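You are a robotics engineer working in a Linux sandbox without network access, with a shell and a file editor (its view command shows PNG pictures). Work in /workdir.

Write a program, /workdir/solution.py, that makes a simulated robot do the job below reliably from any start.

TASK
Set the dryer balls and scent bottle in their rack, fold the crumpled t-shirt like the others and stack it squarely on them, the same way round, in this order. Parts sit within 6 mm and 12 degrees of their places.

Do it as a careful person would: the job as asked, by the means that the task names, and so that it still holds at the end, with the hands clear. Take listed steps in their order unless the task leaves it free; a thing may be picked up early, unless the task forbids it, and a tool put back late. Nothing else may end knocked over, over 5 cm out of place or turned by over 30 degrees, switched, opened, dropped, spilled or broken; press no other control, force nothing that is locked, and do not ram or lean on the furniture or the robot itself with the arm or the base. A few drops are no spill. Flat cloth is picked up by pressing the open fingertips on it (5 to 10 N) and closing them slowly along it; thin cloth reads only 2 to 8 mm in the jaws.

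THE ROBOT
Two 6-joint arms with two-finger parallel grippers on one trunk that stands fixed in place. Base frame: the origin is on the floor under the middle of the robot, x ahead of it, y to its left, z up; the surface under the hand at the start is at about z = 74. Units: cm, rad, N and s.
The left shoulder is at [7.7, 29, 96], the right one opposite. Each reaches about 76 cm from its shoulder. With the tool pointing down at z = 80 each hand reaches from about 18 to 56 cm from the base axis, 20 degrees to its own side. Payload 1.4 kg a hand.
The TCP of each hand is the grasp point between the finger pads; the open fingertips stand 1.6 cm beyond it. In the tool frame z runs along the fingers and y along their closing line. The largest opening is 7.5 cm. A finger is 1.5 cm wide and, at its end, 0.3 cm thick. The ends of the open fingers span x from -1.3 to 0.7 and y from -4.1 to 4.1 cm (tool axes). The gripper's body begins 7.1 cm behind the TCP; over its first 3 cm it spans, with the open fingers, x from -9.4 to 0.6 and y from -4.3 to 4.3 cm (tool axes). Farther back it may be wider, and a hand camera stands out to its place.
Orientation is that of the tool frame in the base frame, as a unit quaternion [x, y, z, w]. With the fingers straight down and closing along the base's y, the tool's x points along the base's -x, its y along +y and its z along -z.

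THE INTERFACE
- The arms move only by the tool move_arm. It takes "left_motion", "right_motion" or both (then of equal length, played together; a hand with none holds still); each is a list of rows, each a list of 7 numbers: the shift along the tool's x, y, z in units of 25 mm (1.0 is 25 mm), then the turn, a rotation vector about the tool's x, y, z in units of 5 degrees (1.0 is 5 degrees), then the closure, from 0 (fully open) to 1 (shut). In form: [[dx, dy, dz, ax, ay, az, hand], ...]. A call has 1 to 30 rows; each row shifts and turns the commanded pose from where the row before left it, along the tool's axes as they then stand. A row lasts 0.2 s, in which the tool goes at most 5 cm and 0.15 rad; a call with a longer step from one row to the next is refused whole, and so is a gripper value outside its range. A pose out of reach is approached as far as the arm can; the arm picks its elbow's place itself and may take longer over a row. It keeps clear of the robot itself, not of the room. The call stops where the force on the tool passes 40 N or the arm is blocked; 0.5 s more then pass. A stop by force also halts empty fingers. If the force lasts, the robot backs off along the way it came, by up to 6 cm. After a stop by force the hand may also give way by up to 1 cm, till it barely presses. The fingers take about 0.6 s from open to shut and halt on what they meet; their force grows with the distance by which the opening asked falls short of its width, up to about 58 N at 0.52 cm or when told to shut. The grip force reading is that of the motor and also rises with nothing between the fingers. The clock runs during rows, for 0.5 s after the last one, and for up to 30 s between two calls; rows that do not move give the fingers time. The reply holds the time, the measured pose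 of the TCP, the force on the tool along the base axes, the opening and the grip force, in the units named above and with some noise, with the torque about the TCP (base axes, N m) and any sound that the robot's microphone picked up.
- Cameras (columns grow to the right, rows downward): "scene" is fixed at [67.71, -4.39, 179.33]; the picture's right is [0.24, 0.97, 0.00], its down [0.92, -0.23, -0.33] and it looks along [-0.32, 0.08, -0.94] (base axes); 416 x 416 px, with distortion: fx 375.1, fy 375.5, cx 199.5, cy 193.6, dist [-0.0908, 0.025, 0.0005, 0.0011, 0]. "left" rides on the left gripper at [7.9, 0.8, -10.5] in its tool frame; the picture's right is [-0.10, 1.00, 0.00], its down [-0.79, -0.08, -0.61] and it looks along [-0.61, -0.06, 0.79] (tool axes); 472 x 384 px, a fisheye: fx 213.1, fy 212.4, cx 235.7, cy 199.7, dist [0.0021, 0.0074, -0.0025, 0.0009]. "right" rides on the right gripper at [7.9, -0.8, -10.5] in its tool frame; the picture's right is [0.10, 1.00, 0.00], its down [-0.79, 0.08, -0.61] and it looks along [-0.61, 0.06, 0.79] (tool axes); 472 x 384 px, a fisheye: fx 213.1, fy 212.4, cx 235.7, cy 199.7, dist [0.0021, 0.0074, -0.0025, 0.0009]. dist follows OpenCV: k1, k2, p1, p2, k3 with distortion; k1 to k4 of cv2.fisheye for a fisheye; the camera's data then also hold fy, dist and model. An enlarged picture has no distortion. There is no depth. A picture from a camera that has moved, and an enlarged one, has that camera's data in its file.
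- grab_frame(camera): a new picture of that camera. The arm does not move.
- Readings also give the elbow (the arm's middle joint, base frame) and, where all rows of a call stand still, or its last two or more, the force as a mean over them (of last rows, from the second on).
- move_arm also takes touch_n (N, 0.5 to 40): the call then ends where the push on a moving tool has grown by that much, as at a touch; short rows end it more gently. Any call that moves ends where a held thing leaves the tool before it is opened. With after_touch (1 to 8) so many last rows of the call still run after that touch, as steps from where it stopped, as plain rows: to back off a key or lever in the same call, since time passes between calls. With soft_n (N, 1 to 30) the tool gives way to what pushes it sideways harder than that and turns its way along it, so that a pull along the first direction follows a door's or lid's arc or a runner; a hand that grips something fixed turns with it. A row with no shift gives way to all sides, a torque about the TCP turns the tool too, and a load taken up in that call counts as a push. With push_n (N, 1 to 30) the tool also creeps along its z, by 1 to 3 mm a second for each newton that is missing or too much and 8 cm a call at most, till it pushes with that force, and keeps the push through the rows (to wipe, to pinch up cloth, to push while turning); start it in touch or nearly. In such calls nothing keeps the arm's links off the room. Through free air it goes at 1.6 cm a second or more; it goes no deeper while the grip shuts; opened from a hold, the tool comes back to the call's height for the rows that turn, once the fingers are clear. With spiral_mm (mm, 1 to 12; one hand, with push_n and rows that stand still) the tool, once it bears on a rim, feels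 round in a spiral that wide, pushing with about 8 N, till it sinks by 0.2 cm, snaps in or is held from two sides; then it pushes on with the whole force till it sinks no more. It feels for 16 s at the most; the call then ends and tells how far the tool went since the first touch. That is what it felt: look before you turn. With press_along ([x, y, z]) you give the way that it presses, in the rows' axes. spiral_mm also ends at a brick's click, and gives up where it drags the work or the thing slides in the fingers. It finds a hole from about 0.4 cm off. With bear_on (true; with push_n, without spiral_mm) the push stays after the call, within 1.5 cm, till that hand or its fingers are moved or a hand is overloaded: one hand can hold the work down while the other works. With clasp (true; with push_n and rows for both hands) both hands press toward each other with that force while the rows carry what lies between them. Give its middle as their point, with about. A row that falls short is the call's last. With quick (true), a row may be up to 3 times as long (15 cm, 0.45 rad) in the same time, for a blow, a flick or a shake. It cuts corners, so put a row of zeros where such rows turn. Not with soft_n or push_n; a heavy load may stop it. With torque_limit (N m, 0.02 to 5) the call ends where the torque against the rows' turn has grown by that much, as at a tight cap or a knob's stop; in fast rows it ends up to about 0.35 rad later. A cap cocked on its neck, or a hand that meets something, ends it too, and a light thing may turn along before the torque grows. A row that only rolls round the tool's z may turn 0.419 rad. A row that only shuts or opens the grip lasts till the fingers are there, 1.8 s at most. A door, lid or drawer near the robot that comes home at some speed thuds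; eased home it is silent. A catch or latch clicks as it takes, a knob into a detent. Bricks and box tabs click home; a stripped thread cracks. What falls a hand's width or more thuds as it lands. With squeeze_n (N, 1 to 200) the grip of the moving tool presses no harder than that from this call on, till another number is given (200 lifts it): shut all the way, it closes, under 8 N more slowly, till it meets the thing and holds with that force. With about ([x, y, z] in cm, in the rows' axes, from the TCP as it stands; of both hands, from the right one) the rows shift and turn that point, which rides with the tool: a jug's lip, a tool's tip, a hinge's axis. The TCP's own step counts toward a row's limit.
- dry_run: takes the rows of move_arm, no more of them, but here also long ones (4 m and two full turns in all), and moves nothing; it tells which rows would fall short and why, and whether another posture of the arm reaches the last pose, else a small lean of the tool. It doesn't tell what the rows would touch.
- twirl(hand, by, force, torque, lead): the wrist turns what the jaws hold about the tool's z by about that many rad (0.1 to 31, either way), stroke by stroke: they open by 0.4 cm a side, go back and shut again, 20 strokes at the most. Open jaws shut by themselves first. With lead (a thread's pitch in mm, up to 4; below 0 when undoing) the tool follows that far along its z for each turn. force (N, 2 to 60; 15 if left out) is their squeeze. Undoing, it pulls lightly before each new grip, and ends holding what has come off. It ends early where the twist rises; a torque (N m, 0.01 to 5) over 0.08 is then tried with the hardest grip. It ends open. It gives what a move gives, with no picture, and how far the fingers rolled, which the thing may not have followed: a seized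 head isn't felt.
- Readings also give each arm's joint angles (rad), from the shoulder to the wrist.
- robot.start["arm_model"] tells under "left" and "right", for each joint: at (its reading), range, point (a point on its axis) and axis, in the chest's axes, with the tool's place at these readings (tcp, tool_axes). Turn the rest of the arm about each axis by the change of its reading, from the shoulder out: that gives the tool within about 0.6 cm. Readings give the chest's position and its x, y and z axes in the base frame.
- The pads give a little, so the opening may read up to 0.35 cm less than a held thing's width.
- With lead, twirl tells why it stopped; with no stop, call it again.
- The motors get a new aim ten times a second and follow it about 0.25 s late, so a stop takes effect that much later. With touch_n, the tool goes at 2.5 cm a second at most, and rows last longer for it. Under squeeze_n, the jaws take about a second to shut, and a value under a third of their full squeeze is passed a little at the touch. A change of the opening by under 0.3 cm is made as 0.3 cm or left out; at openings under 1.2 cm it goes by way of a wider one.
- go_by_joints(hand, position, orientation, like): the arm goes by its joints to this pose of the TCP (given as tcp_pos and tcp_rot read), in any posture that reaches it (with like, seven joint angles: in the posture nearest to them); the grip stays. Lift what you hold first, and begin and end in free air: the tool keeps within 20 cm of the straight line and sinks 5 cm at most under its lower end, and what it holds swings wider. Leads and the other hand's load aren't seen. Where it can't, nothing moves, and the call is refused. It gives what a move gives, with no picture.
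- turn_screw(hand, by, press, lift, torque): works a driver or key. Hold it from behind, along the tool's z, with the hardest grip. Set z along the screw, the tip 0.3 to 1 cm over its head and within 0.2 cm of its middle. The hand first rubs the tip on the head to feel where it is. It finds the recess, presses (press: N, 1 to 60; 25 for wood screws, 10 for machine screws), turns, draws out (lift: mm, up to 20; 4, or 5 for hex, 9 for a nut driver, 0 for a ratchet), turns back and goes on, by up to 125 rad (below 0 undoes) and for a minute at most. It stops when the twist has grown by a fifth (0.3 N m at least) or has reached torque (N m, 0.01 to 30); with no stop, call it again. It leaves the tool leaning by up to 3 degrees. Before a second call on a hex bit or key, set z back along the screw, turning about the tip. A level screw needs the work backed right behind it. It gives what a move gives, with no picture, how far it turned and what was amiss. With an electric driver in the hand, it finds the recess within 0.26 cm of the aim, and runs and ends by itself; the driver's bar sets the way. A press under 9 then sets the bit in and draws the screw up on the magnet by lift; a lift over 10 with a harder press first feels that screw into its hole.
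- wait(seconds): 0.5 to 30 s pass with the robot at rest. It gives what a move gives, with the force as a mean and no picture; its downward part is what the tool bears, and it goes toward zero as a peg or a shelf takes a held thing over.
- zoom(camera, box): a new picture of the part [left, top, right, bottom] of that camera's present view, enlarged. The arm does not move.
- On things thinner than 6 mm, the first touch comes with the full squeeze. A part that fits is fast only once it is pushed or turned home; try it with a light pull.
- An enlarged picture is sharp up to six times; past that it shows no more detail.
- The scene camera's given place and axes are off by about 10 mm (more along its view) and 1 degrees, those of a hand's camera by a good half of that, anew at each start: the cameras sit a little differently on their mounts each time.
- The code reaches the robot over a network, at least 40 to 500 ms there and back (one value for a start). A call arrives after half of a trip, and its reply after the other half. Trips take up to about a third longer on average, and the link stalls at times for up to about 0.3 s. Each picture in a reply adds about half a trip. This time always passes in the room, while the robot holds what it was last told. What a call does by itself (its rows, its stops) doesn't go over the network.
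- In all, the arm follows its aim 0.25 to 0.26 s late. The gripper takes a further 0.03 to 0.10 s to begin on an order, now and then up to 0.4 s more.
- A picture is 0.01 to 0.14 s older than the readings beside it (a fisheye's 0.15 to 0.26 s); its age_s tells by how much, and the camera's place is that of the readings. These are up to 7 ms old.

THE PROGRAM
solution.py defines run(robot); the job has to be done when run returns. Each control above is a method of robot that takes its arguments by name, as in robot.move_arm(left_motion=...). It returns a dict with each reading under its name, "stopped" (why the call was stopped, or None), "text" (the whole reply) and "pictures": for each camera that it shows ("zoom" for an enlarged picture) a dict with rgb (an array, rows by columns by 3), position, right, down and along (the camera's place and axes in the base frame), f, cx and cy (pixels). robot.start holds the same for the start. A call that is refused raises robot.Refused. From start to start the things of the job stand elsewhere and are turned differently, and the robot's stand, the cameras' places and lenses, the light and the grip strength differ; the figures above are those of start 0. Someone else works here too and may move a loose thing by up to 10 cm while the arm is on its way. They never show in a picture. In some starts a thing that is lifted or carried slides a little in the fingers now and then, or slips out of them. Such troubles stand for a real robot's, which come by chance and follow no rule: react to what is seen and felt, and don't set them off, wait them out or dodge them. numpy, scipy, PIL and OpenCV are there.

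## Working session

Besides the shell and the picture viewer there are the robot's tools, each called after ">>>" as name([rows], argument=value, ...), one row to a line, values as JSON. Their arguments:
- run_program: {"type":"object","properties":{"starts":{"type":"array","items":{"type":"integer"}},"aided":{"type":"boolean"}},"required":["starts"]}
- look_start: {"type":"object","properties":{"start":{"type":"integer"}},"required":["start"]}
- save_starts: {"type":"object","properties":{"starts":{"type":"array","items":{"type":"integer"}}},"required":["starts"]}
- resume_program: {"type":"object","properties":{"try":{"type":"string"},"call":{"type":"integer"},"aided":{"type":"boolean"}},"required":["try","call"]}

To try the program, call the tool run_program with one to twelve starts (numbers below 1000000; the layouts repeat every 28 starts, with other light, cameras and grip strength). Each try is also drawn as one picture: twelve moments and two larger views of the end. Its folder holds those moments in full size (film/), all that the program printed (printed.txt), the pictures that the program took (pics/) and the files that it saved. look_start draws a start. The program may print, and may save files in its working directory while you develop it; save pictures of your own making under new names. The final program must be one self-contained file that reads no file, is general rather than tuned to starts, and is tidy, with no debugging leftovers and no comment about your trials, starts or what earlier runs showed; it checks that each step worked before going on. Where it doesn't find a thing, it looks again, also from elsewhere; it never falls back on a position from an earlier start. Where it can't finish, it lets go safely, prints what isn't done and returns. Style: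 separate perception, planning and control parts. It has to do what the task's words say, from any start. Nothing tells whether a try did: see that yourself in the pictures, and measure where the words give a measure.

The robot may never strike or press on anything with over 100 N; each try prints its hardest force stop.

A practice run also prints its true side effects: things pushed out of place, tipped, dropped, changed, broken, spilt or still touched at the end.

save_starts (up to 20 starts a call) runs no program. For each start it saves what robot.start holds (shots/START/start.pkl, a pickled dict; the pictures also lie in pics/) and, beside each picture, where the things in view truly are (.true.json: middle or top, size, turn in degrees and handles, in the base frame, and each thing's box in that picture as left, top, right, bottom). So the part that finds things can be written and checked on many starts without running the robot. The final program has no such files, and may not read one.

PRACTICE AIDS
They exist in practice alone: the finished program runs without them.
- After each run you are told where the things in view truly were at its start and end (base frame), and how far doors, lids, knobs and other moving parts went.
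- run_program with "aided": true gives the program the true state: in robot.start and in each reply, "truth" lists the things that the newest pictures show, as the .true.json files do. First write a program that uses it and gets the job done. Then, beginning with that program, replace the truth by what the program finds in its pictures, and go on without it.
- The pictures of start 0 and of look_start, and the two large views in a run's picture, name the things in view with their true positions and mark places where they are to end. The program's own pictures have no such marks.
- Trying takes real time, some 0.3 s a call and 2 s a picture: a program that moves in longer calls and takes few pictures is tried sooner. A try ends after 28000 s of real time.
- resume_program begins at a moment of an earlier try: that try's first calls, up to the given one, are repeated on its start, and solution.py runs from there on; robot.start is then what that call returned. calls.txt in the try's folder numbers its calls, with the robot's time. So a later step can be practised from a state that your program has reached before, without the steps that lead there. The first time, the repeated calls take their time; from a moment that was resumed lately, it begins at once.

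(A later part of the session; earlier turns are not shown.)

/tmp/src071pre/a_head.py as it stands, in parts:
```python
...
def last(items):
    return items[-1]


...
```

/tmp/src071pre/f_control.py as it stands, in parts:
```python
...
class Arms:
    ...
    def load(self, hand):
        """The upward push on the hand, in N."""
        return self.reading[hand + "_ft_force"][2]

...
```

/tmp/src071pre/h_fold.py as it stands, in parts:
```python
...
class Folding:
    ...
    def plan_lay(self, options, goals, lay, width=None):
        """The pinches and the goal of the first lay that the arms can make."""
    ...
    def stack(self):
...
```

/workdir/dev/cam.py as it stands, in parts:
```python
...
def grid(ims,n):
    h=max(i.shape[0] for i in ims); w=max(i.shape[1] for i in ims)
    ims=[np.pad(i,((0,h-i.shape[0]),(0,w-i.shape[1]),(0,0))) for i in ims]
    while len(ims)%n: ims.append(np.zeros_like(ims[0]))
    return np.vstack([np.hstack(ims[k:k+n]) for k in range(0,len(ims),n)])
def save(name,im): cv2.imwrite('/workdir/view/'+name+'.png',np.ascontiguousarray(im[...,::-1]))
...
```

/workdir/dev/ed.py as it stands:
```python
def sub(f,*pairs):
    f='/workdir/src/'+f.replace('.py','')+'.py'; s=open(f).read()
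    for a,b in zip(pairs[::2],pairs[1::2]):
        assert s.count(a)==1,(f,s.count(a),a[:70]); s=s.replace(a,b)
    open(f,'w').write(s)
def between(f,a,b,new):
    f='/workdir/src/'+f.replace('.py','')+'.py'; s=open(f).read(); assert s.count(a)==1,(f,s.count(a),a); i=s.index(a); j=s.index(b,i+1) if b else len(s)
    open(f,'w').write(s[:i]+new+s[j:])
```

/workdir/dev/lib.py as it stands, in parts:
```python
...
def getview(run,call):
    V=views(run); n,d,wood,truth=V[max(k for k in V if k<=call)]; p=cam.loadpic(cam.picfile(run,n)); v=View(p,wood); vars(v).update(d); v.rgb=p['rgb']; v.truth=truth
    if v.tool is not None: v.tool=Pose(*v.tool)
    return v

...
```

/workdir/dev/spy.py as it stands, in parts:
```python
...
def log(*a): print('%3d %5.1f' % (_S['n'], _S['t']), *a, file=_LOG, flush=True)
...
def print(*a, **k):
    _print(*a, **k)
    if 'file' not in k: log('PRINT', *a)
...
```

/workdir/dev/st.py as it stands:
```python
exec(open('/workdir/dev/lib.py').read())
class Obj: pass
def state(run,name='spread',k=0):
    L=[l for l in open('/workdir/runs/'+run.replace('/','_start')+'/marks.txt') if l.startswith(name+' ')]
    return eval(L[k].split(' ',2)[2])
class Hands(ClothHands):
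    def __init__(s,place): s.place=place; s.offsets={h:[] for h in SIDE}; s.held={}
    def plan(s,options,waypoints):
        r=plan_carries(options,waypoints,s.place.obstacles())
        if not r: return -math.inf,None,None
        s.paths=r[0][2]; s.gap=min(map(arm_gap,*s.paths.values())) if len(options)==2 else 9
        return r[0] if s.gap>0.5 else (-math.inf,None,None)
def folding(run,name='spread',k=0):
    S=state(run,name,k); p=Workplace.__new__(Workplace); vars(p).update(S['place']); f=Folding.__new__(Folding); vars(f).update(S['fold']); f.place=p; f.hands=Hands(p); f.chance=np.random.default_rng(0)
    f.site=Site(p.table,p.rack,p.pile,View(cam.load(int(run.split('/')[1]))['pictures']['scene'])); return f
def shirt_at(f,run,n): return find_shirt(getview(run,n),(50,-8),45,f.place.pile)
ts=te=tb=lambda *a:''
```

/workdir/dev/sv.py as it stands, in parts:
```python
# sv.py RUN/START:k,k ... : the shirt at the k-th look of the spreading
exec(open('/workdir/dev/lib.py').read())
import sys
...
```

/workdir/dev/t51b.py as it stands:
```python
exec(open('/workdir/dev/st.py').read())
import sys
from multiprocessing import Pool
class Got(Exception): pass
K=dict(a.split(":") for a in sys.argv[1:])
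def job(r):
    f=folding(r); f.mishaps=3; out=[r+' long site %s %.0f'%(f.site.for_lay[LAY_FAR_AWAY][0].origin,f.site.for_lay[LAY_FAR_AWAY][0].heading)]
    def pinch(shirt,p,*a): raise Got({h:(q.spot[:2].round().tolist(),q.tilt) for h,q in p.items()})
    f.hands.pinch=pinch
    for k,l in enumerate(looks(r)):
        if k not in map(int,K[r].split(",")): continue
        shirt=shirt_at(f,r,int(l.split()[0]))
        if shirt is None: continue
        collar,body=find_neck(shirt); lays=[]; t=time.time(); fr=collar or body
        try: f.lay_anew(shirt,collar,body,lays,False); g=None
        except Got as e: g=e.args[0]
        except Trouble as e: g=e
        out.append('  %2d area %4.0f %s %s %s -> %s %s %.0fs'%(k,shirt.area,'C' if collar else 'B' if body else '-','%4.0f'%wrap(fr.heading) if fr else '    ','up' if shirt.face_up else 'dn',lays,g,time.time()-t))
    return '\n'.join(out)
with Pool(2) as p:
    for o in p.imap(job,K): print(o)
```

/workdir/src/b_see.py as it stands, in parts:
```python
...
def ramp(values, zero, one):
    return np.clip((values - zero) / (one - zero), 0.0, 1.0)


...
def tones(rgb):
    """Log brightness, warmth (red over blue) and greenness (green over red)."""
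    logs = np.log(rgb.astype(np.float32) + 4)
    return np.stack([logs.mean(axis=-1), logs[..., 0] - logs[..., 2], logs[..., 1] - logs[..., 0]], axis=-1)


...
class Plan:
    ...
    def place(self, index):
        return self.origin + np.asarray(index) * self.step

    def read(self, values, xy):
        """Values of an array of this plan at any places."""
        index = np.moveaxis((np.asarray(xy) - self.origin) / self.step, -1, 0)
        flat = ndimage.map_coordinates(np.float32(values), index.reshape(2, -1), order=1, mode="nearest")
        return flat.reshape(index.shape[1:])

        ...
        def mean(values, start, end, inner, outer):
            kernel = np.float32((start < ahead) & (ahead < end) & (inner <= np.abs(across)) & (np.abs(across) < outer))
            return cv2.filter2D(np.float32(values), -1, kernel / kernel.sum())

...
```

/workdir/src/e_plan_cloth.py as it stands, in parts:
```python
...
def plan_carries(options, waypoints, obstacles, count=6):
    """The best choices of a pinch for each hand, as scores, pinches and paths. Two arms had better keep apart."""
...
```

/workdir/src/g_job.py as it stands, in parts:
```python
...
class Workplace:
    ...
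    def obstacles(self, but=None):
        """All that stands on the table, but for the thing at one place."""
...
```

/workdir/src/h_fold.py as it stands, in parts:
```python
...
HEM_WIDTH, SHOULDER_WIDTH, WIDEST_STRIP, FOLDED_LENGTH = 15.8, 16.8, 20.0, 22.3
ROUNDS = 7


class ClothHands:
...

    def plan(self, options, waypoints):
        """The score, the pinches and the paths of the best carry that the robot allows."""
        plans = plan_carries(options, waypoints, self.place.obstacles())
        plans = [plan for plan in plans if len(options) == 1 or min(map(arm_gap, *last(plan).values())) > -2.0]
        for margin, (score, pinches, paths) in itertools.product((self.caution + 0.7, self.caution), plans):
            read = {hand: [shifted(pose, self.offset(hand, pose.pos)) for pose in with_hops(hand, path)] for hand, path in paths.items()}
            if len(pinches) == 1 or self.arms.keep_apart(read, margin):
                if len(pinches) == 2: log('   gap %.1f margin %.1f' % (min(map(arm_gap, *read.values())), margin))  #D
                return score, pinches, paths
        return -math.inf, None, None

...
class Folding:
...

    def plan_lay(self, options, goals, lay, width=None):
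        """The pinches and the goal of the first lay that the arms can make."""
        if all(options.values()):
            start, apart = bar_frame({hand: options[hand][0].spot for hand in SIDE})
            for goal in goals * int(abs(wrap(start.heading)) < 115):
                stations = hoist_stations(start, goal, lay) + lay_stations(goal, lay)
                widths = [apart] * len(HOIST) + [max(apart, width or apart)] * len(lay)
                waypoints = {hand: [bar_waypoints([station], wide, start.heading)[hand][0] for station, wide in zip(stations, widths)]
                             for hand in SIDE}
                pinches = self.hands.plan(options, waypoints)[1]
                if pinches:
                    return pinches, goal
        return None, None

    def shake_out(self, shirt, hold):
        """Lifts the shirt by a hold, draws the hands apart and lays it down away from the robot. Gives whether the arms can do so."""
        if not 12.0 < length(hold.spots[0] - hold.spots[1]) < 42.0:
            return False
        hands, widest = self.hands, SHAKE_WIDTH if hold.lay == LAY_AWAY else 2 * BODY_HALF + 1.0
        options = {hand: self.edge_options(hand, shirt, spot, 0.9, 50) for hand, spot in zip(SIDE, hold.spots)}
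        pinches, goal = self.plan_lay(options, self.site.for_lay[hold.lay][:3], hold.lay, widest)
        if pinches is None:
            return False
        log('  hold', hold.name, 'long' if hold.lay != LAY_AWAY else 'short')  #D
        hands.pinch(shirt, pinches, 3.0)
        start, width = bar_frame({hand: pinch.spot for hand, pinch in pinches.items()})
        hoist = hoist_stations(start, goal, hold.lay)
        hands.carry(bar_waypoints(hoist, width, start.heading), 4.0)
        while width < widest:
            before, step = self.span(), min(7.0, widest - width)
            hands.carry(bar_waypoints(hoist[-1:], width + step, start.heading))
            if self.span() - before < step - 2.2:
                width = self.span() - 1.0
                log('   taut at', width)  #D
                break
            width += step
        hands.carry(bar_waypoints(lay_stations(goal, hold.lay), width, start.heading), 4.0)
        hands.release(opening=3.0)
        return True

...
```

```bash
cd /workdir; cat > dev/t91.py <<'EOF'
import re,glob,sys,numpy as np
W=[]
for f in sorted(glob.glob('/workdir/runs/0[5-7]*/log.txt')):
    L=open(f).read().split('\n'); hold=None; w=None; gap=None
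    for l in L:
        m=re.search(r'  hold (\w+) (\w+)',l)
        if m: hold=m[1]+' '+m[2]
        if re.search(r' shirt \[',l): hold=None
        m=re.search(r'gap ([-\d.]+) margin ([\d.]+)',l)
        if m: gap=m[1]+'/'+m[2]
        m=re.search(r"pinch \{'left': \(array\(\[(.*?)\]\).*'right': \(array\(\[(.*?)\]\)",l)
        if m:
            w=np.linalg.norm(np.array(m[1].split(','),float)-np.array(m[2].split(','),float))
            if hold: W.append((hold,w,float(gap.split('/')[0])))
        elif 'pinch {' in l: w=None
        if '!! STOP' in l and 'force' in l and int(f.split('/')[3][:3])>=58: print(f.split('/')[3],l.split()[0],hold,None if w is None else round(w,1),gap,re.sub(r'\(the readings.*?stop\)','',l[l.index('STOP')+15:l.index(';')])[:120])
for h in sorted({w[0] for w in W}):
    a=np.array([w[1:] for w in W if w[0]==h]); print(h,len(a),'width pct',np.percentile(a[:,0],[0,10,25,50,75]).round(1),'gap',np.percentile(a[:,1],[0,10,25,50]).round(1))
EOF
python dev/t91.py
```

```text
060_start18 378 None None 7.9/1.3  row 3 (right hand): the force on the tool passed its limit at 40 N 
060_start20 613 None 9.8 0.6/1.3  row 1 (right hand): the force on the tool passed its limit at 40 N  (hand on the other arm)
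060_start22 155 None 14.2 4.9/1.3  row 3 (right hand): the force on the tool passed its limit at 41 N 
060_start22 168 None 13.3 4.2/1.7  row 1 (right hand): the force on the tool passed its limit at 40 N 
060_start3 404 None 13.8 2.9/1.3  row 1 (left hand): the force on the tool passed its limit at 40 N 
061_start10 368 None 12.7 2.9/1.3  row 1 (left hand): the force on the tool passed its limit at 40 N 
061_start15 587 corners long 10.5 2.4/1.3  row 1 (left hand): the force on the tool passed its limit at 40 N 
061_start21 236 None None 3.2/1.3  row 2 (right hand): the force on the tool passed its limit at 40 N 
061_start25 301 None 11.5 3.5/1.3  row 1 (right hand): the force on the tool passed its limit at 40 N 
061_start25 327 None 11.5 3.5/1.3  row 1 (right hand): the force on the tool passed its limit at 40 N 
061_start25 351 None 12.3 5.8/1.7  row 1 (left hand): the force on the tool passed its limit at 40 N 
061_start25 391 None 11.3 3.5/2.1  row 1 (left hand): the force on the tool passed its limit at 40 N 
061_start27 320 None 13.4 2.5/1.3  row 1 (right hand): the force on the tool passed its limit at 40 N 
062_start14 583 hips long 29.7 14.7/1.3  row 2 (left hand): the force on the tool passed its limit at 40 N 
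062_start17 827 hem long 18.8 -0.3/0.6  row 2 (left hand): the force on the tool passed its limit at 40 N 
062_start17 920 None 27.6 2.9/1.7  row 1 (left hand): the force on the tool passed its limit at 40 N 
062_start17 1055 None 12.7 3.9/1.7  row 1 (right hand): the force on the tool passed its limit at 40 N 
062_start25 775 None 13.8 6.6/1.3  row 1 (left hand): the force on the tool passed its limit at 40 N 
062_start4 606 None 11.7 5.1/1.3  row 1 (left hand): the force on the tool passed its limit at 40 N 
062_start4 685 corners long 20.3 7.8/1.3  row 14 (right hand): the force on the tool passed its limit at 40 N 
063_start36 955 corners short 19.4 1.8/2.5  row 4 (left hand): the force on the tool passed its limit at 40 N  (forearm on the other arm)
071_start116 126 None None None  row 1 (left hand): the force on the tool passed its limit at 40 N 
071_start188 368 corners long 11.5 1.4/1.7  row 10 (left hand): the force on the tool passed its limit at 40 N  (hand on the other arm)
corners long 222 width pct [ 9.3 14.2 17.6 21.4 25.6] gap [-0.3  2.1  3.8  6.1]
corners short 35 width pct [11.  13.4 18.6 21.6 27. ] gap [-5.1 -0.9  1.8  4.7]
heap short 48 width pct [13.2 13.4 13.6 13.9 14.2] gap [0.9 2.8 3.3 3.6]
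hem long 9 width pct [18.8 21.2 24.4 25.6 27.2] gap [-0.3  1.1  6.9  8.6]
hips long 8 width pct [28.2 28.4 28.8 29.6 30.1] gap [11.8 12.8 14.4 15. ]
side short 36 width pct [10.8 18.3 21.1 24.8 28.4] gap [-2.3  3.   5.4  6. ]
waist short 6 width pct [14.2 21.5 28.9 29.3 30.3] gap [ 3.   4.4  8.3 15.7]
yoke long 19 width pct [20.  24.  26.7 29.2 30. ] gap [ 2.7  5.6  9.  11.3]
```

```bash
cd /workdir; grep -n "sight\|PRINT" runs/071_start174/log.txt | awk '{print $1,$3,$4,$NF}' | cut -d: -f2- | tr '\n' ';' | cut -c1-3000; echo; sed -n 200,328p src/b_see_cloth.py | cut -c1-170
```

```text
204 sight left 0.80;205 sight right 0.86;261 sight left 0.49;262 sight right 1.00;285 sight left 0.53;286 sight right 0.90;325 sight left 0.92;326 sight right 0.74;345 sight left 0.71;346 sight right 1.00;365 sight right 1.00;382 sight right 1.00;398 sight right 1.00;416 sight right 1.00;434 sight left 0.85;435 sight right 1.00;437 sight left 0.85;438 sight right 1.00;441 sight left 0.96;442 sight right 1.00;475 PRINT Folding smooth.;480 sight left 0.94;481 sight right 0.93;531 sight left 0.95;532 sight right 0.97;577 sight left 0.27;577 PRINT Spreading did.;583 sight left 0.35;583 PRINT Spreading did.;588 sight right 1.00;604 sight left 0.86;605 sight right 1.00;630 sight left 0.97;631 sight right 0.93;649 sight left 0.45;650 sight right 1.00;668 sight right 1.00;683 sight left 0.63;684 sight right 1.00;725 sight left 0.49;726 sight right 1.00;760 sight left 1.00;761 sight right 1.00;779 sight left 0.92;780 sight right 1.00;799 sight left 0.67;800 sight right 1.00;837 sight left 0.57;838 sight right 1.00;849 PRINT CRASH 3024)];

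    depths, clear, points = depth_map(plan, cloth_mask(plan)), ndimage.binary_erosion(plan.seen, iterations=3), []
    for ahead in stations:
        line = np.array([(ahead, side * across) for across in np.arange(16.0, 5.0, -0.05)])
        edge = (plan.read(depths, frame.world(line)) > 0).argmax()
        if edge > 0 and plan.read(clear, frame.world(line[edge])) > 0.5:
            points.append(line[edge])
    return np.reshape(points, (-1, 2))


def find_package(shirt, heading):
    """The frame and the size of the least rectangle round a folded shirt that heads roughly this way."""
    frames = [Frame(shirt.centre, heading + turn) for turn in np.arange(-20.0, 20.1, 0.5)]
    frame = min(frames, key=lambda frame: np.ptp(np.percentile(frame.local(shirt.rim), (3, 97), axis=0), axis=0).prod())
    ends = np.percentile(frame.local(shirt.rim), (1, 99), axis=0)
    return Frame(frame.world(ends.mean(axis=0)), frame.heading), np.ptp(ends, axis=0)


def jut(shirt, frame, size):
    """By how much a part of a folded shirt sticks out beyond the bulk of its side, at the most."""
    juts = []
    for quarter in range(4):
        turned = Frame(frame.origin, frame.heading + 90 * quarter)
        side = [shirt.end(turned, across) for across in np.linspace(-0.4, 0.4, 17) * size[1 - quarter % 2]]
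        juts.append(turned.local(shirt.rim)[:, 0].max() - np.percentile(side, 60))
    return max(juts)


def crease_area(shirt, frame, size):
    """How much (sq cm) of a folded shirt's top is shaded by creases, leaving out its rim, its collar and its print."""
    plan = shirt.plan
    plain = (shirt.depths > 1.8) & (length(plan.xy - frame.world((size[0] / 2, 0.0))) > 7.5)
    plain &= (plan.teal() > 0.5) & ~ndimage.binary_dilation(plan.yellow() > 0.1, iterations=3)
    light = cv2.GaussianBlur(plan.light, (0, 0), 1.0)
    return (plain & (ndimage.grey_closing(light, size=(9, 9)) - light > 0.12)).sum() * plan.step ** 2


def package_faults(shirt, frame, size):
    """By how much (about cm) a folded shirt is beyond each of the limits of a neat one."""
    duck = frame.local(shirt.print_centre) if shirt.face_up else np.full(2, 9.0)
    log('   jut %.1f' % jut(shirt, frame, size), 'duck', duck, 'creases %.0f' % crease_area(shirt, frame, size))  #D
    return {"size": np.abs(size - PILE_SIZE).max() - 2.1, "not square": 20.0 * (0.855 - shirt.area / size.prod()),
            "something sticks out": jut(shirt, frame, size) - 1.5, "collar not in the middle": abs(duck[1]) - 2.6,
            "print": abs(duck[0] - DUCK[0]) - 3.0, "not smooth": (crease_area(shirt, frame, size) - 14.0) / 20.0}


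def outline_from_above(view, frame, z):
    """How far the cloth at the height z reaches back and right, and ahead and left, in a frame; and where its print lies."""
    plan = Plan(view, frame.origin, 24.0, z, 0.25)
    labels, count = ndimage.label(ndimage.binary_closing(cloth_mask(plan), iterations=2) & plan.seen)
    if count == 0:
        raise Trouble("the pile is not seen")
    cloth = Silhouette(plan, ndimage.binary_fill_holes(labels == 1 + np.bincount(labels.ravel())[1:].argmax()))
    return np.percentile(frame.local(cloth.rim), (2, 98), axis=0), frame.local(cloth.print_centre) if cloth.face_up else None


def register(view, points, normals, pivot, spread, bulk=0.0):
    """Fits a rim of teal cloth to the picture, by a shift and a turn (rad) about the pivot of the given spread.

    Cloth that stands up by bulk may hide the rim on its far side. Gives where the pivot truly is, the turn
    as a matrix, and the share of the visible rim that fits."""
    level = points[:, 2].mean()
    plan = Plan(view, points[:, :2].mean(axis=0), np.ptp(points[:, :2], axis=0) / 2 + 9.0, level, 0.2)
    depths, clear = depth_map(plan, cleaned(plan.teal())), ndimage.binary_erosion(plan.seen, iterations=2)
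    rays = points - view.position
    slopes = (rays[:, :2] * normals).sum(axis=1) / -rays[:, 2]
    doubt = 0.2 + 0.35 * np.abs(slopes) + bulk * np.maximum(slopes, 0.0) + 0.012 * length(points - pivot)

    def traces(change):
        rays = pivot + change[:3] + (points - pivot) @ turn_about(change[3:]).T - view.position
        return (view.position + rays * (level - view.position[2]) / np.minimum(rays[:, 2:], -0.5))[:, :2]

    def misses(change, seen):
        return np.append(plan.read(depths, traces(change * spread)) * seen / doubt, 1.5 * change)

    def cost(change):
        places = traces(change * spread)
        miss = np.minimum(np.abs(plan.read(depths, places)) / (doubt + 0.4), 2.0)
        return np.where(plan.read(clear, places) > 0.5, miss, 0.8).mean() + 0.02 * change @ change

    change = min((np.array([x, y, 0, 0, 0, 0]) for x, y in itertools.product(np.linspace(-2.4, 2.4, 13), repeat=2)), key=cost)
    for softness in (2.0, 1.0, 1.0):
        seen = plan.read(clear, traces(change * spread)) > 0.5
        fit = least_squares(misses, change, args=(seen,), loss="cauchy", f_scale=softness, diff_step=None)
        change = fit.x
    share = (np.abs(fit.fun[:-6]) < 1.5)[seen].sum() / max(seen.sum(), 15)
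    return pivot + (change * spread)[:3], turn_about((change * spread)[3:]), share


def find_duck(view, centre, half, z):
    """The frame of the folded shirt whose top lies at the height z, told by its print and its outline, and the match."""
    plan = Plan(view, centre, np.add(half, 14.0), z, 0.4)
    teal, yellow = (np.where(plan.seen, values, 0.5) for values in (plan.teal(), plan.yellow()))
    rim, outward = spaced(FOLDED_OUTLINE, 2.0)
    terms = ((teal, rim - 2.0 * outward, 1.0), (teal, rim + 3.5 * outward, -1.0), (yellow, [(-6.5, 0), (-4, 0), (-0.8, 0)], 0.5))
    ducks = plan.peaks(plan.ring_mean(yellow, 0.0, 2.0)[0] * plan.ring_mean(teal, 5.0, 6.0)[0] * plan.seen, 0.35, 8.0)[:4]
    frames = [Frame(duck - Frame((0, 0), heading).world(DUCK + (back, 0)), heading)
              for duck in ducks for heading in range(0, 360, 4) for back in (-1.0, 0.5)]
    fits = [(frame, sum(weight * plan.read(values, frame.world(spots)).mean() for values, spots, weight in terms) / 1.5)
            for frame in frames]
    return max(fits, key=last, default=(None, 0.0))


def fit_pile(view, pile, spot, spread):
    """Where the view shows a spot on the pile's top, the turn that levels the view, and the match."""
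    rim, outward = spaced(FOLDED_OUTLINE, 1.0)
    rim, outward = pile.world(rim), outward @ pile.axes
    faces_camera = ((view.position[:2] - rim) * outward).sum(axis=1) > 0
    duck = pile.world(DUCK_OUTLINE)
    points = np.vstack([at(rim, np.where(faces_camera, TABLE_Z + 0.6, PILE_Z - 0.6)), at(duck, PILE_Z)])
    inward = pile.world(DUCK) - duck
    return register(view, points, np.vstack([outward, 0.1 * inward]), at(pile.world(spot), PILE_Z), spread)


def stack_fault(bare, stacked, pile, size, duck):
    """How far the shirt lies beside the pile's middle, and by how much it is beyond the limits of a square stack.

    bare and stacked are views from one place, before and after; the shirt has this size and its print at the place duck."""
    frame = find_duck(bare, pile.origin, 6.0, PILE_Z)[0] or pile
    middle, turn, _ = fit_pile(bare, Frame(frame.origin, pile.heading), (0.0, 0.0), (1.5, 1.5, 0.7, 0.05, 0.05, 0.07))
    frame = Frame(middle, pile.heading + angle_of(turn[:, 0]))
    edges, _ = outline_from_above(bare, frame, middle[2] - 0.5)
    overhangs = (outline_from_above(stacked, frame, middle[2] + 1.3)[0] - edges) * [[-1.0], [1.0]]
    seen = outline_from_above(stacked, frame, middle[2] + 3.5)[1]
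    log('   overhangs', overhangs.ravel(), 'edges', edges.ravel(), 'duck', None if seen is None else seen - duck)  #D
    recesses = overhangs.max(axis=0) + PILE_SIZE - size
    faults = overhangs.max() - 2.1, recesses.max() - 2.9, 9.0 if seen is None else np.abs(seen - duck).max() - 3.5
    return 0.65 * (overhangs[1] - overhangs[0]), max(faults)
```

```bash
cd /workdir; cat > dev/t92.py <<'EOF'
exec(open('/workdir/dev/lib.py').read())
ims=[];ms=[]
for r,c in [('071/174',577),('071/174',261),('071/174',649),('071/174',760)]:
    v=getview(r,c); ims.append(v.rgb)
    g=v.tone[...,2]; ms.append(np.repeat(np.uint8(np.clip(g/0.7,0,1)*255)[...,None],3,-1))
    print(c,v.rgb.reshape(-1,3)[g.ravel()>0.2].mean(axis=0),np.percentile(g[g>0.15],[10,50,90]), np.percentile(v.tone[...,1][g>0.15],[10,50,90]))
cam.save('a',cam.grid(ims+ms,4))
EOF
python dev/t92.py
```

```text
577 [176.99 228.   227.75] [0.17 0.22 0.32] [-0.61 -0.51 -0.45]
261 [158.68 225.44 225.03] [0.19 0.33 0.51] [-0.79 -0.62 -0.47]
649 [144.89 212.72 211.72] [0.19 0.35 0.55] [-0.84 -0.64 -0.46]
760 [139.39 209.87 208.9 ] [0.23 0.42 0.54] [-0.82 -0.71 -0.53]
```

View /workdir/view/a.png

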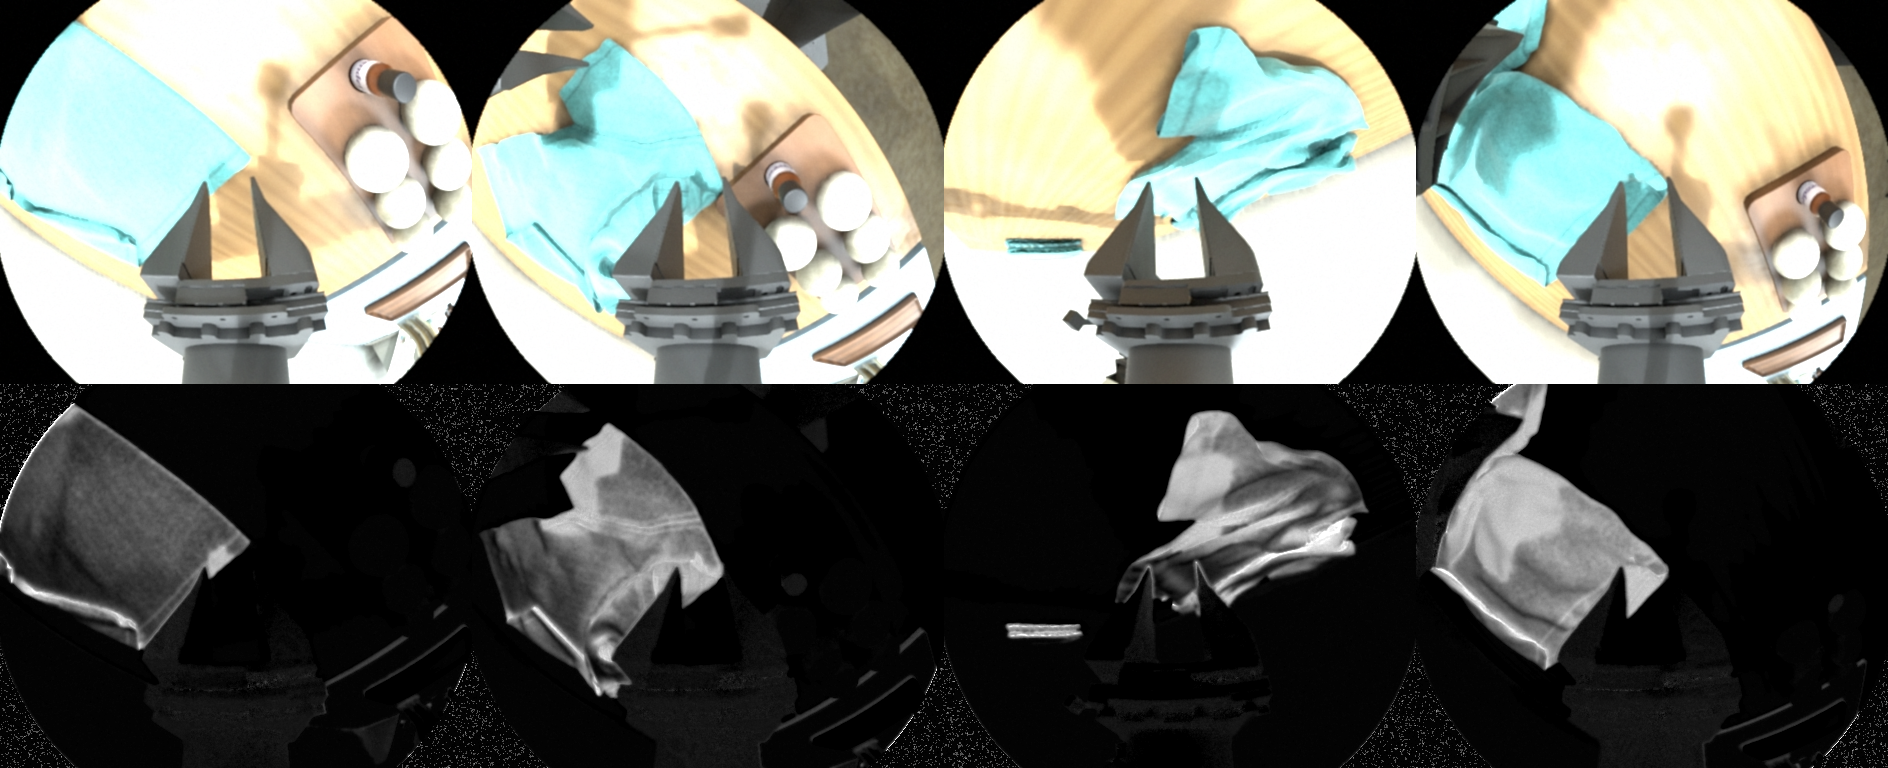

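```bash
cd /workdir; cat > dev/t93.py <<'EOF'
exec(open('/workdir/dev/lib.py').read())
import os
rows=[]
for i in list(range(0,32))+list(range(100,240)):
    s=cam.load(i)
    for n in ('scene','left','right'):
        rgb=np.asarray(s['pictures'][n]['rgb']).astype(float); G=cv2.GaussianBlur(rgb[...,1],(0,0),1.0)
        top=np.percentile(G,99.9); t=tones(rgb); g=cv2.GaussianBlur(t[...,2],(0,0),1.0)
        c=G>232
        white=c&(rgb.min(axis=-1)>215)
        rows.append((i,n,top,c.mean(),np.percentile(g[white],99) if white.sum()>50 else np.nan,np.median(g[white]) if white.sum()>50 else np.nan,(c&(g>0.1)).sum(), rgb.reshape(-1,3).max(axis=0)))
rows.sort(key=lambda r:-r[6])
for r in rows[:16]: print(r[0],r[1],'top %.0f clipped %.2f white99 %.2f med %.2f tealclipped %d'%r[2:7],r[7])
a=np.array([r[2:7] for r in rows]); print(np.nanpercentile(a,[1,10,50,90,99,100],axis=0))
EOF
python dev/t93.py
```

```text
174 left top 255 clipped 0.37 white99 0.10 med 0.00 tealclipped 1443 [255. 255. 255.]
101 left top 245 clipped 0.01 white99 0.10 med -0.01 tealclipped 169 [255. 255. 255.]
120 right top 255 clipped 0.01 white99 0.03 med 0.00 tealclipped 50 [255. 255. 255.]
115 right top 254 clipped 0.00 white99 0.04 med 0.03 tealclipped 3 [255. 255. 255.]
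16 left top 227 clipped 0.00 white99 0.11 med 0.03 tealclipped 2 [255. 255. 255.]
236 left top 237 clipped 0.00 white99 0.02 med 0.01 tealclipped 2 [255. 255. 255.]
0 scene top 248 clipped 0.01 white99 -0.01 med -0.04 tealclipped 0 [255. 255. 247.]
0 left top 155 clipped 0.00 white99 nan med nan tealclipped 0 [167. 162. 157.]
0 right top 197 clipped 0.00 white99 nan med nan tealclipped 0 [222. 229. 232.]
1 scene top 242 clipped 0.01 white99 0.02 med 0.02 tealclipped 0 [249. 252. 255.]
1 left top 218 clipped 0.00 white99 nan med nan tealclipped 0 [221. 227. 220.]
1 right top 236 clipped 0.00 white99 0.02 med 0.01 tealclipped 0 [242. 244. 241.]
2 scene top 241 clipped 0.00 white99 0.01 med 0.00 tealclipped 0 [255. 255. 255.]
2 left top 183 clipped 0.00 white99 nan med nan tealclipped 0 [212. 208. 196.]
2 right top 190 clipped 0.00 white99 nan med nan tealclipped 0 [221. 211. 190.]
3 scene top 189 clipped 0.00 white99 nan med nan tealclipped 0 [194. 197. 192.]
[[ 149.88    0.     -0.02   -0.03    0.  ]
 [ 171.02    0.     -0.     -0.02    0.  ]
 [ 207.09    0.      0.02    0.01    0.  ]
 [ 254.33    0.02    0.06    0.04    0.  ]
 [ 254.96    0.04    0.1     0.07    1.7 ]
 [ 255.      0.37    0.11    0.08 1443.  ]]
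```

```bash
cd /workdir; cat > /tmp/e3.py <<'EOF'
import sys
sys.path.insert(0,'/workdir/dev')
from ed import *
sub('b_see',
'''    """Log brightness, warmth (red over blue) and greenness (green over red)."""
    logs = np.log(rgb.astype(np.float32) + 4)
    return np.stack([logs.mean(axis=-1), logs[..., 0] - logs[..., 2], logs[..., 1] - logs[..., 0]], axis=-1)
''',
'''    """Log brightness, warmth (red over blue) and greenness (green over red, restored where it is overexposed)."""
    logs = np.log(rgb.astype(np.float32) + 4)
    green = logs[..., 1] - logs[..., 0]
    green += 3.0 * np.clip(green - 0.07, 0.0, 0.1) * ramp(logs[..., 1], math.log(228), math.log(244))
    return np.stack([logs.mean(axis=-1), logs[..., 0] - logs[..., 2], green], axis=-1)
''')
sub('h_fold',
'''    def plan(self, options, waypoints):
        """The score, the pinches and the paths of the best carry that the robot allows."""
        plans = plan_carries(options, waypoints, self.place.obstacles())
        plans = [plan for plan in plans if len(options) == 1 or min(map(arm_gap, *last(plan).values())) > -2.0]
''',
'''    def plan(self, options, waypoints, least_gap=TIGHT_GAP):
        """The score, the pinches and the paths of the best carry that the robot allows."""
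        plans = plan_carries(options, waypoints, self.place.obstacles())
        plans = [plan for plan in plans if len(options) == 1 or min(map(arm_gap, *last(plan).values())) > least_gap]
''',
'''ROUNDS = 7
''','''TIGHT_GAP, ROOMY_GAP = -2.0, 2.2
ROUNDS = 7
''',
'''    def plan_lay(self, options, goals, lay, width=None):''',
'''    def plan_lay(self, options, goals, lay, width=0.0, least_gap=TIGHT_GAP):''',
'''[max(apart, width or apart)]''','''[max(apart, width)]''',
'''                pinches = self.hands.plan(options, waypoints)[1]
''','''                pinches = self.hands.plan(options, waypoints, least_gap)[1]
''',
'''        pinches, goal = self.plan_lay(options, self.site.for_lay[hold.lay][:3], hold.lay, widest)
''',
'''        least_gap = TIGHT_GAP if hold.name == "heap" else ROOMY_GAP
        pinches, goal = self.plan_lay(options, self.site.for_lay[hold.lay][:3], hold.lay, widest, least_gap)
''')
EOF
python /tmp/e3.py; sed -i 's/def plan(s,options,waypoints):/def plan(s,options,waypoints,least=0.5):/; s/if s.gap>0.5 else/if s.gap>max(least,0.5) else/' dev/st.py; sed -i 's/np.clip(g\/0.7,0,1)/(g>0.36)*1.0/' dev/t92.py; python dev/t92.py; time python dev/t51b.py 071/188:2,3,5,10,11,13,15,17,20 071/147:3,4,9,17,19
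```

```text
577 [192.61 238.09 237.89] [0.23 0.5  0.57] [-0.59 -0.5  -0.42]
261 [167.57 229.7  229.31] [0.24 0.56 0.72] [-0.79 -0.61 -0.44]
649 [156.42 219.23 218.33] [0.23 0.54 0.75] [-0.84 -0.62 -0.43]
760 [141.16 210.87 209.9 ] [0.32 0.58 0.74] [-0.82 -0.71 -0.52]
071/188 long site [ 70.  -13.5] 10
   2 area  458 -      dn -> ['corners'] {'left': ([39.0, -9.0], 12), 'right': ([34.0, -21.0], 12)} 2s
   3 area 1007 -      up -> ['corners'] {'left': ([48.0, -4.0], 24), 'right': ([34.0, -18.0], -24)} 2s
   5 area  995 -      up -> ['corners'] {'left': ([35.0, -15.0], 12), 'right': ([46.0, -28.0], -12)} 2s
  10 area  556 -      dn -> ['corners'] {'left': ([39.0, -7.0], 0), 'right': ([58.0, -29.0], 24)} 2s
  11 area  488 -      dn -> ['corners'] {'left': ([45.0, -0.0], 0), 'right': ([39.0, -21.0], 0)} 2s
  13 area 1114 C    4 up -> ['flank'] {'left': ([60.0, 2.0], 38), 'right': ([43.0, -2.0], 38)} 1s
  15 area 1128 C    1 up -> ['flank'] {'left': ([62.0, 1.0], 38), 'right': ([44.0, -4.0], 38)} 1s
  17 area 1126 B    1 up -> ['flank'] {'left': ([63.0, 2.0], 38), 'right': ([44.0, 2.0], -38)} 1s
  20 area  482 -      dn -> ['corners'] {'left': ([43.0, -14.0], 31), 'right': ([38.0, -28.0], -24)} 5s
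071/147 long site [70. -6.] 5
   3 area  296 -      up -> ['corners'] {'left': ([41.0, -0.0], 12), 'right': ([40.0, -12.0], -31)} 2s
   4 area  455 -      dn -> ['corners'] {'left': ([50.0, -0.0], 0), 'right': ([46.0, -18.0], -31)} 2s
   9 area 1025 B   -1 up -> ['flank'] {'left': ([48.0, -20.0], 41), 'right': ([62.0, -25.0], 24)} 1s
  17 area 1039 C   -4 up -> ['corners'] {'left': ([47.0, 11.0], 12), 'right': ([51.0, -26.0], 0)} 7s
  19 area  998 C    9 up -> ['flank'] {'left': ([62.0, 6.0], 31), 'right': ([44.0, 2.0], 31)} 1s
real	0m27.489s
user	0m44.432s
sys	0m0.479s
```

```bash
cd /workdir; cat dev/spy.py | cut -c1-220; cat dev/build.sh; cat dev/judge.py | cut -c1-200
```

```text
import time, pickle
np.set_printoptions(precision=1, suppress=True, linewidth=200)
_LOG = open('log.txt', 'a'); _S = {'t': 0, 'truth': [], 'n': 0, 'cap': 1500, 'T0': time.time()}
def log(*a): print('%3d %5.1f' % (_S['n'], _S['t']), *a, file=_LOG, flush=True)
def tr(name, p):
    T = [np.array(t['centre']) for t in _S['truth'] if name in t['name']]
    return 'true-seen %s' % (min(T, key=lambda c: length(c - p)) - p) if T else ''
class Cap(BaseException): pass
class spy:
    def __init__(s, robot): s.r = robot; s.start = robot.start; s.Refused = robot.Refused
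    def __getattr__(s, n):
        def call(**k):
            r = getattr(s.r, n)(**k); _S['n'] += 1; _S['t'] = r.get('time_s', _S['t'])
            if _S['t'] > _S['cap']: raise Cap('cap')
            if r.get('pictures'): _S['truth'] = r.get('truth', [])
            return r
        return call
_print = print
def print(*a, **k):
    _print(*a, **k)
    if 'file' not in k: log('PRINT', *a)
def keep(view, wood):
    d = {k: v for k, v in vars(view).items() if k not in ('tone', 'lit')}
    if d['tool'] is not None: d['tool'] = tuple(d['tool'])
    pickle.dump((_S['n'], d, wood, _S['truth']), open('views.pkl', 'ab'))
def tb():
    R = [t for t in _S['truth'] if 'rack' in t['name']]; B = [t for t in _S['truth'] if 'bottle' in t['name']]
    if not R or not B: return ''
    c = np.array(B[0]['centre']); s = min((at(Frame(R[0]['centre'], R[0]['yaw'] + k).world(SOCKET), RACK_Z + 3.2) for k in (0, 180)), key=lambda p: length(p - c))
    return 'TRUE middle-socket %s tilt %s' % (c - s, B[0]['tilt'])
def _shirt(): return next((t for t in _S['truth'] if 'lies_open' in t), None)
def _pile(): return max((t for t in _S['truth'] if 'folded' in t['name'] and 'lies_open' not in t), key=lambda t: t['centre'][2], default=None)
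def ts():
    t = _shirt()
    return 'TRUE c %s open %.2f neck %s top %.1f wall %.0f' % (np.array(t['centre']), t['lies_open'], np.array(t['neck']), t['top_z'], time.time() - _S['T0']) if t else ''
def tp(F):
    t = _pile()
    return 'TRUE-seen %s %.1f' % (np.array(t['centre'][:2]) - F.origin, wrap(t['yaw'] + 90 - F.heading)) if t else ''
def te():
    t, p = _shirt(), _pile()
    if not t or not p: return ''
    F = Frame(p['centre'], p['yaw'] + 90)
    return 'ON PILE centre %s neck %s corners %s hem %s' % (F.local(t['centre']), F.local(t['neck']), F.local(t['corners']).ravel(), F.local(t['own_corners'][:2]).ravel())
def lit(x):
    if isinstance(x, Frame): return 'Frame(%r, %r)' % (x.origin.tolist(), x.heading)
    if isinstance(x, np.ndarray): return 'np.array(%r, %r).reshape(%r)' % (x.tolist(), x.dtype.name, x.shape)
    if isinstance(x, np.generic): return repr(x.item())
    if isinstance(x, dict): return '{%s}' % ', '.join('%r: %s' % (k, lit(v)) for k, v in x.items())
    if hasattr(x, '_fields'): return '%s(%s)' % (type(x).__name__, ', '.join(map(lit, x)))
    if isinstance(x, list): return '[%s]' % ', '.join(map(lit, x))
    if isinstance(x, tuple): return '(%s,)' % ', '.join(map(lit, x)) if x else '()'
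    return repr(x)
def mark(name, f):
    skip = ('robot', 'reading', 'arms', 'eyes', 'place', 'hands', 'site', 'racking', 'scene_camera', 'chance')
    state = {k: {n: v for n, v in vars(o).items() if n not in skip} for k, o in dict(place=f.place, arms=f.arms, eyes=f.eyes, hands=f.hands, fold=f).items()}
    open('marks.txt', 'a').write('%s %d %s\n' % (name, _S['n'], lit(state)))
def restore(robot, n, state):
    _S['n'] = n; robot = spy(robot); place = Workplace.__new__(Workplace); arms = place.arms = Arms.__new__(Arms); eyes = place.eyes = Eyes.__new__(Eyes)
    arms.robot = eyes.robot = robot; eyes.arms = arms; arms.reading = robot.wait(seconds=.5); eyes.scene_camera = View(robot.grab_frame(camera='scene')['pictures']['scene'])
    f = Folding(place, Racking(place)); place.bottle_axis, place.bottle_handled = UP, True
    for k, o in dict(place=place, arms=arms, eyes=eyes, hands=f.hands, fold=f).items(): vars(o).update(state[k])
    f.site = Site(place.table, place.rack, place.pile, eyes.scene())
    return f
_run = run
def run(robot):
    try: _run(robot)
    except (Exception, Cap) as e:
        import traceback; t = traceback.extract_tb(e.__traceback__); print('CRASH', repr(e), [(f.name, f.lineno) for f in t[-4:]])
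#!/bin/bash
# build.sh [extra dev files]: concatenates the source parts into solution.py
cd /workdir; cat src/*.py $(for f in "$@"; do echo dev/$f; done) > solution.py; python3 -m py_compile solution.py; date
import sys
from lib import *
# judge.py run/start ... : the package on the table, then the pile before and after, seen from above in the pile's true frame
def topview(v, F, z, half=19, s=6):
    g=(half-(np.arange(2*half*s)+.5)/s); P=F.world(np.stack(np.meshgrid(g,g,indexing='ij'),-1)); uv=v.pixels(at(P,z)).astype(np.float32)
    im=cv2.remap(v.rgb,uv[...,0],uv[...,1],cv2.INTER_CUBIC); im=(255*(im/255.)**.7).astype(np.uint8)
    for grow,c in ((0,(255,255,255)),(2.5,(255,0,0))):
        a,b=np.array(PILE_SIZE)/2+grow; cv2.rectangle(im,(int((half-b)*s),int((half-a)*s)),(int((half+b)*s),int((half+a)*s)),c,1)
    return im
ims=[]
for r in sys.argv[1:]:
    V=views(r); L=open('/workdir/runs/'+r.replace('/','_start')+'/log.txt').read().splitlines()
    piles=[t for k in V for t in V[k][3] if 'folded' in t['name'] and 'lies_open' not in t and t['centre'][2]>76]
    if not piles or not [l for l in L if ' package ' in l]: continue
    F=Frame(piles[-1]['centre'],piles[-1]['yaw']+90); pk=[l for l in L if ' package ' in l][-1]; n=int(pk.split()[0])
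    x,y,h=map(float,re.findall(r'-?\d+\.?\d*',pk.split('package')[1])[:3]); ks=sorted(V)
    row=[topview(getview(r,n),Frame((x,y),h),75.0)]
    hand=[k for k in ks if V[k][1]['fisheye']]; zs=[k for k in ks if not V[k][1]['fisheye']]
    row+=[topview(getview(r,zs[-1]),F,79.3),topview(getview(r,hand[-1]),F,79.3)]
    cv2.putText(row[0],r,(4,14),0,.5,(255,255,0)); ims+=row
cam.save('a',cam.grid(ims,6))
```

```bash
cd /workdir; sed -i "s/'cap': 1500/'cap': 2000/" dev/spy.py; python dev/mock.py 2>&1 | tail -5; python dev/judge.py 071/234 071/195 071/169 071/159 071/36 071/188 071/147 071/204 071/116 071/164; bash dev/build.sh spy.py
```

```text
147   0.0    shut [0.2]
148   0.0    carried {'right': (array([0., 0., 0.]), 0.2)}
Folding the shirt anew: it did not lie square on the pile.
150   0.0 PRINT Folding the shirt anew: it did not lie square on the pile.
['the shirt is not folded and stacked'] 8.910951614379883
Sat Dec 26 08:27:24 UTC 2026
```

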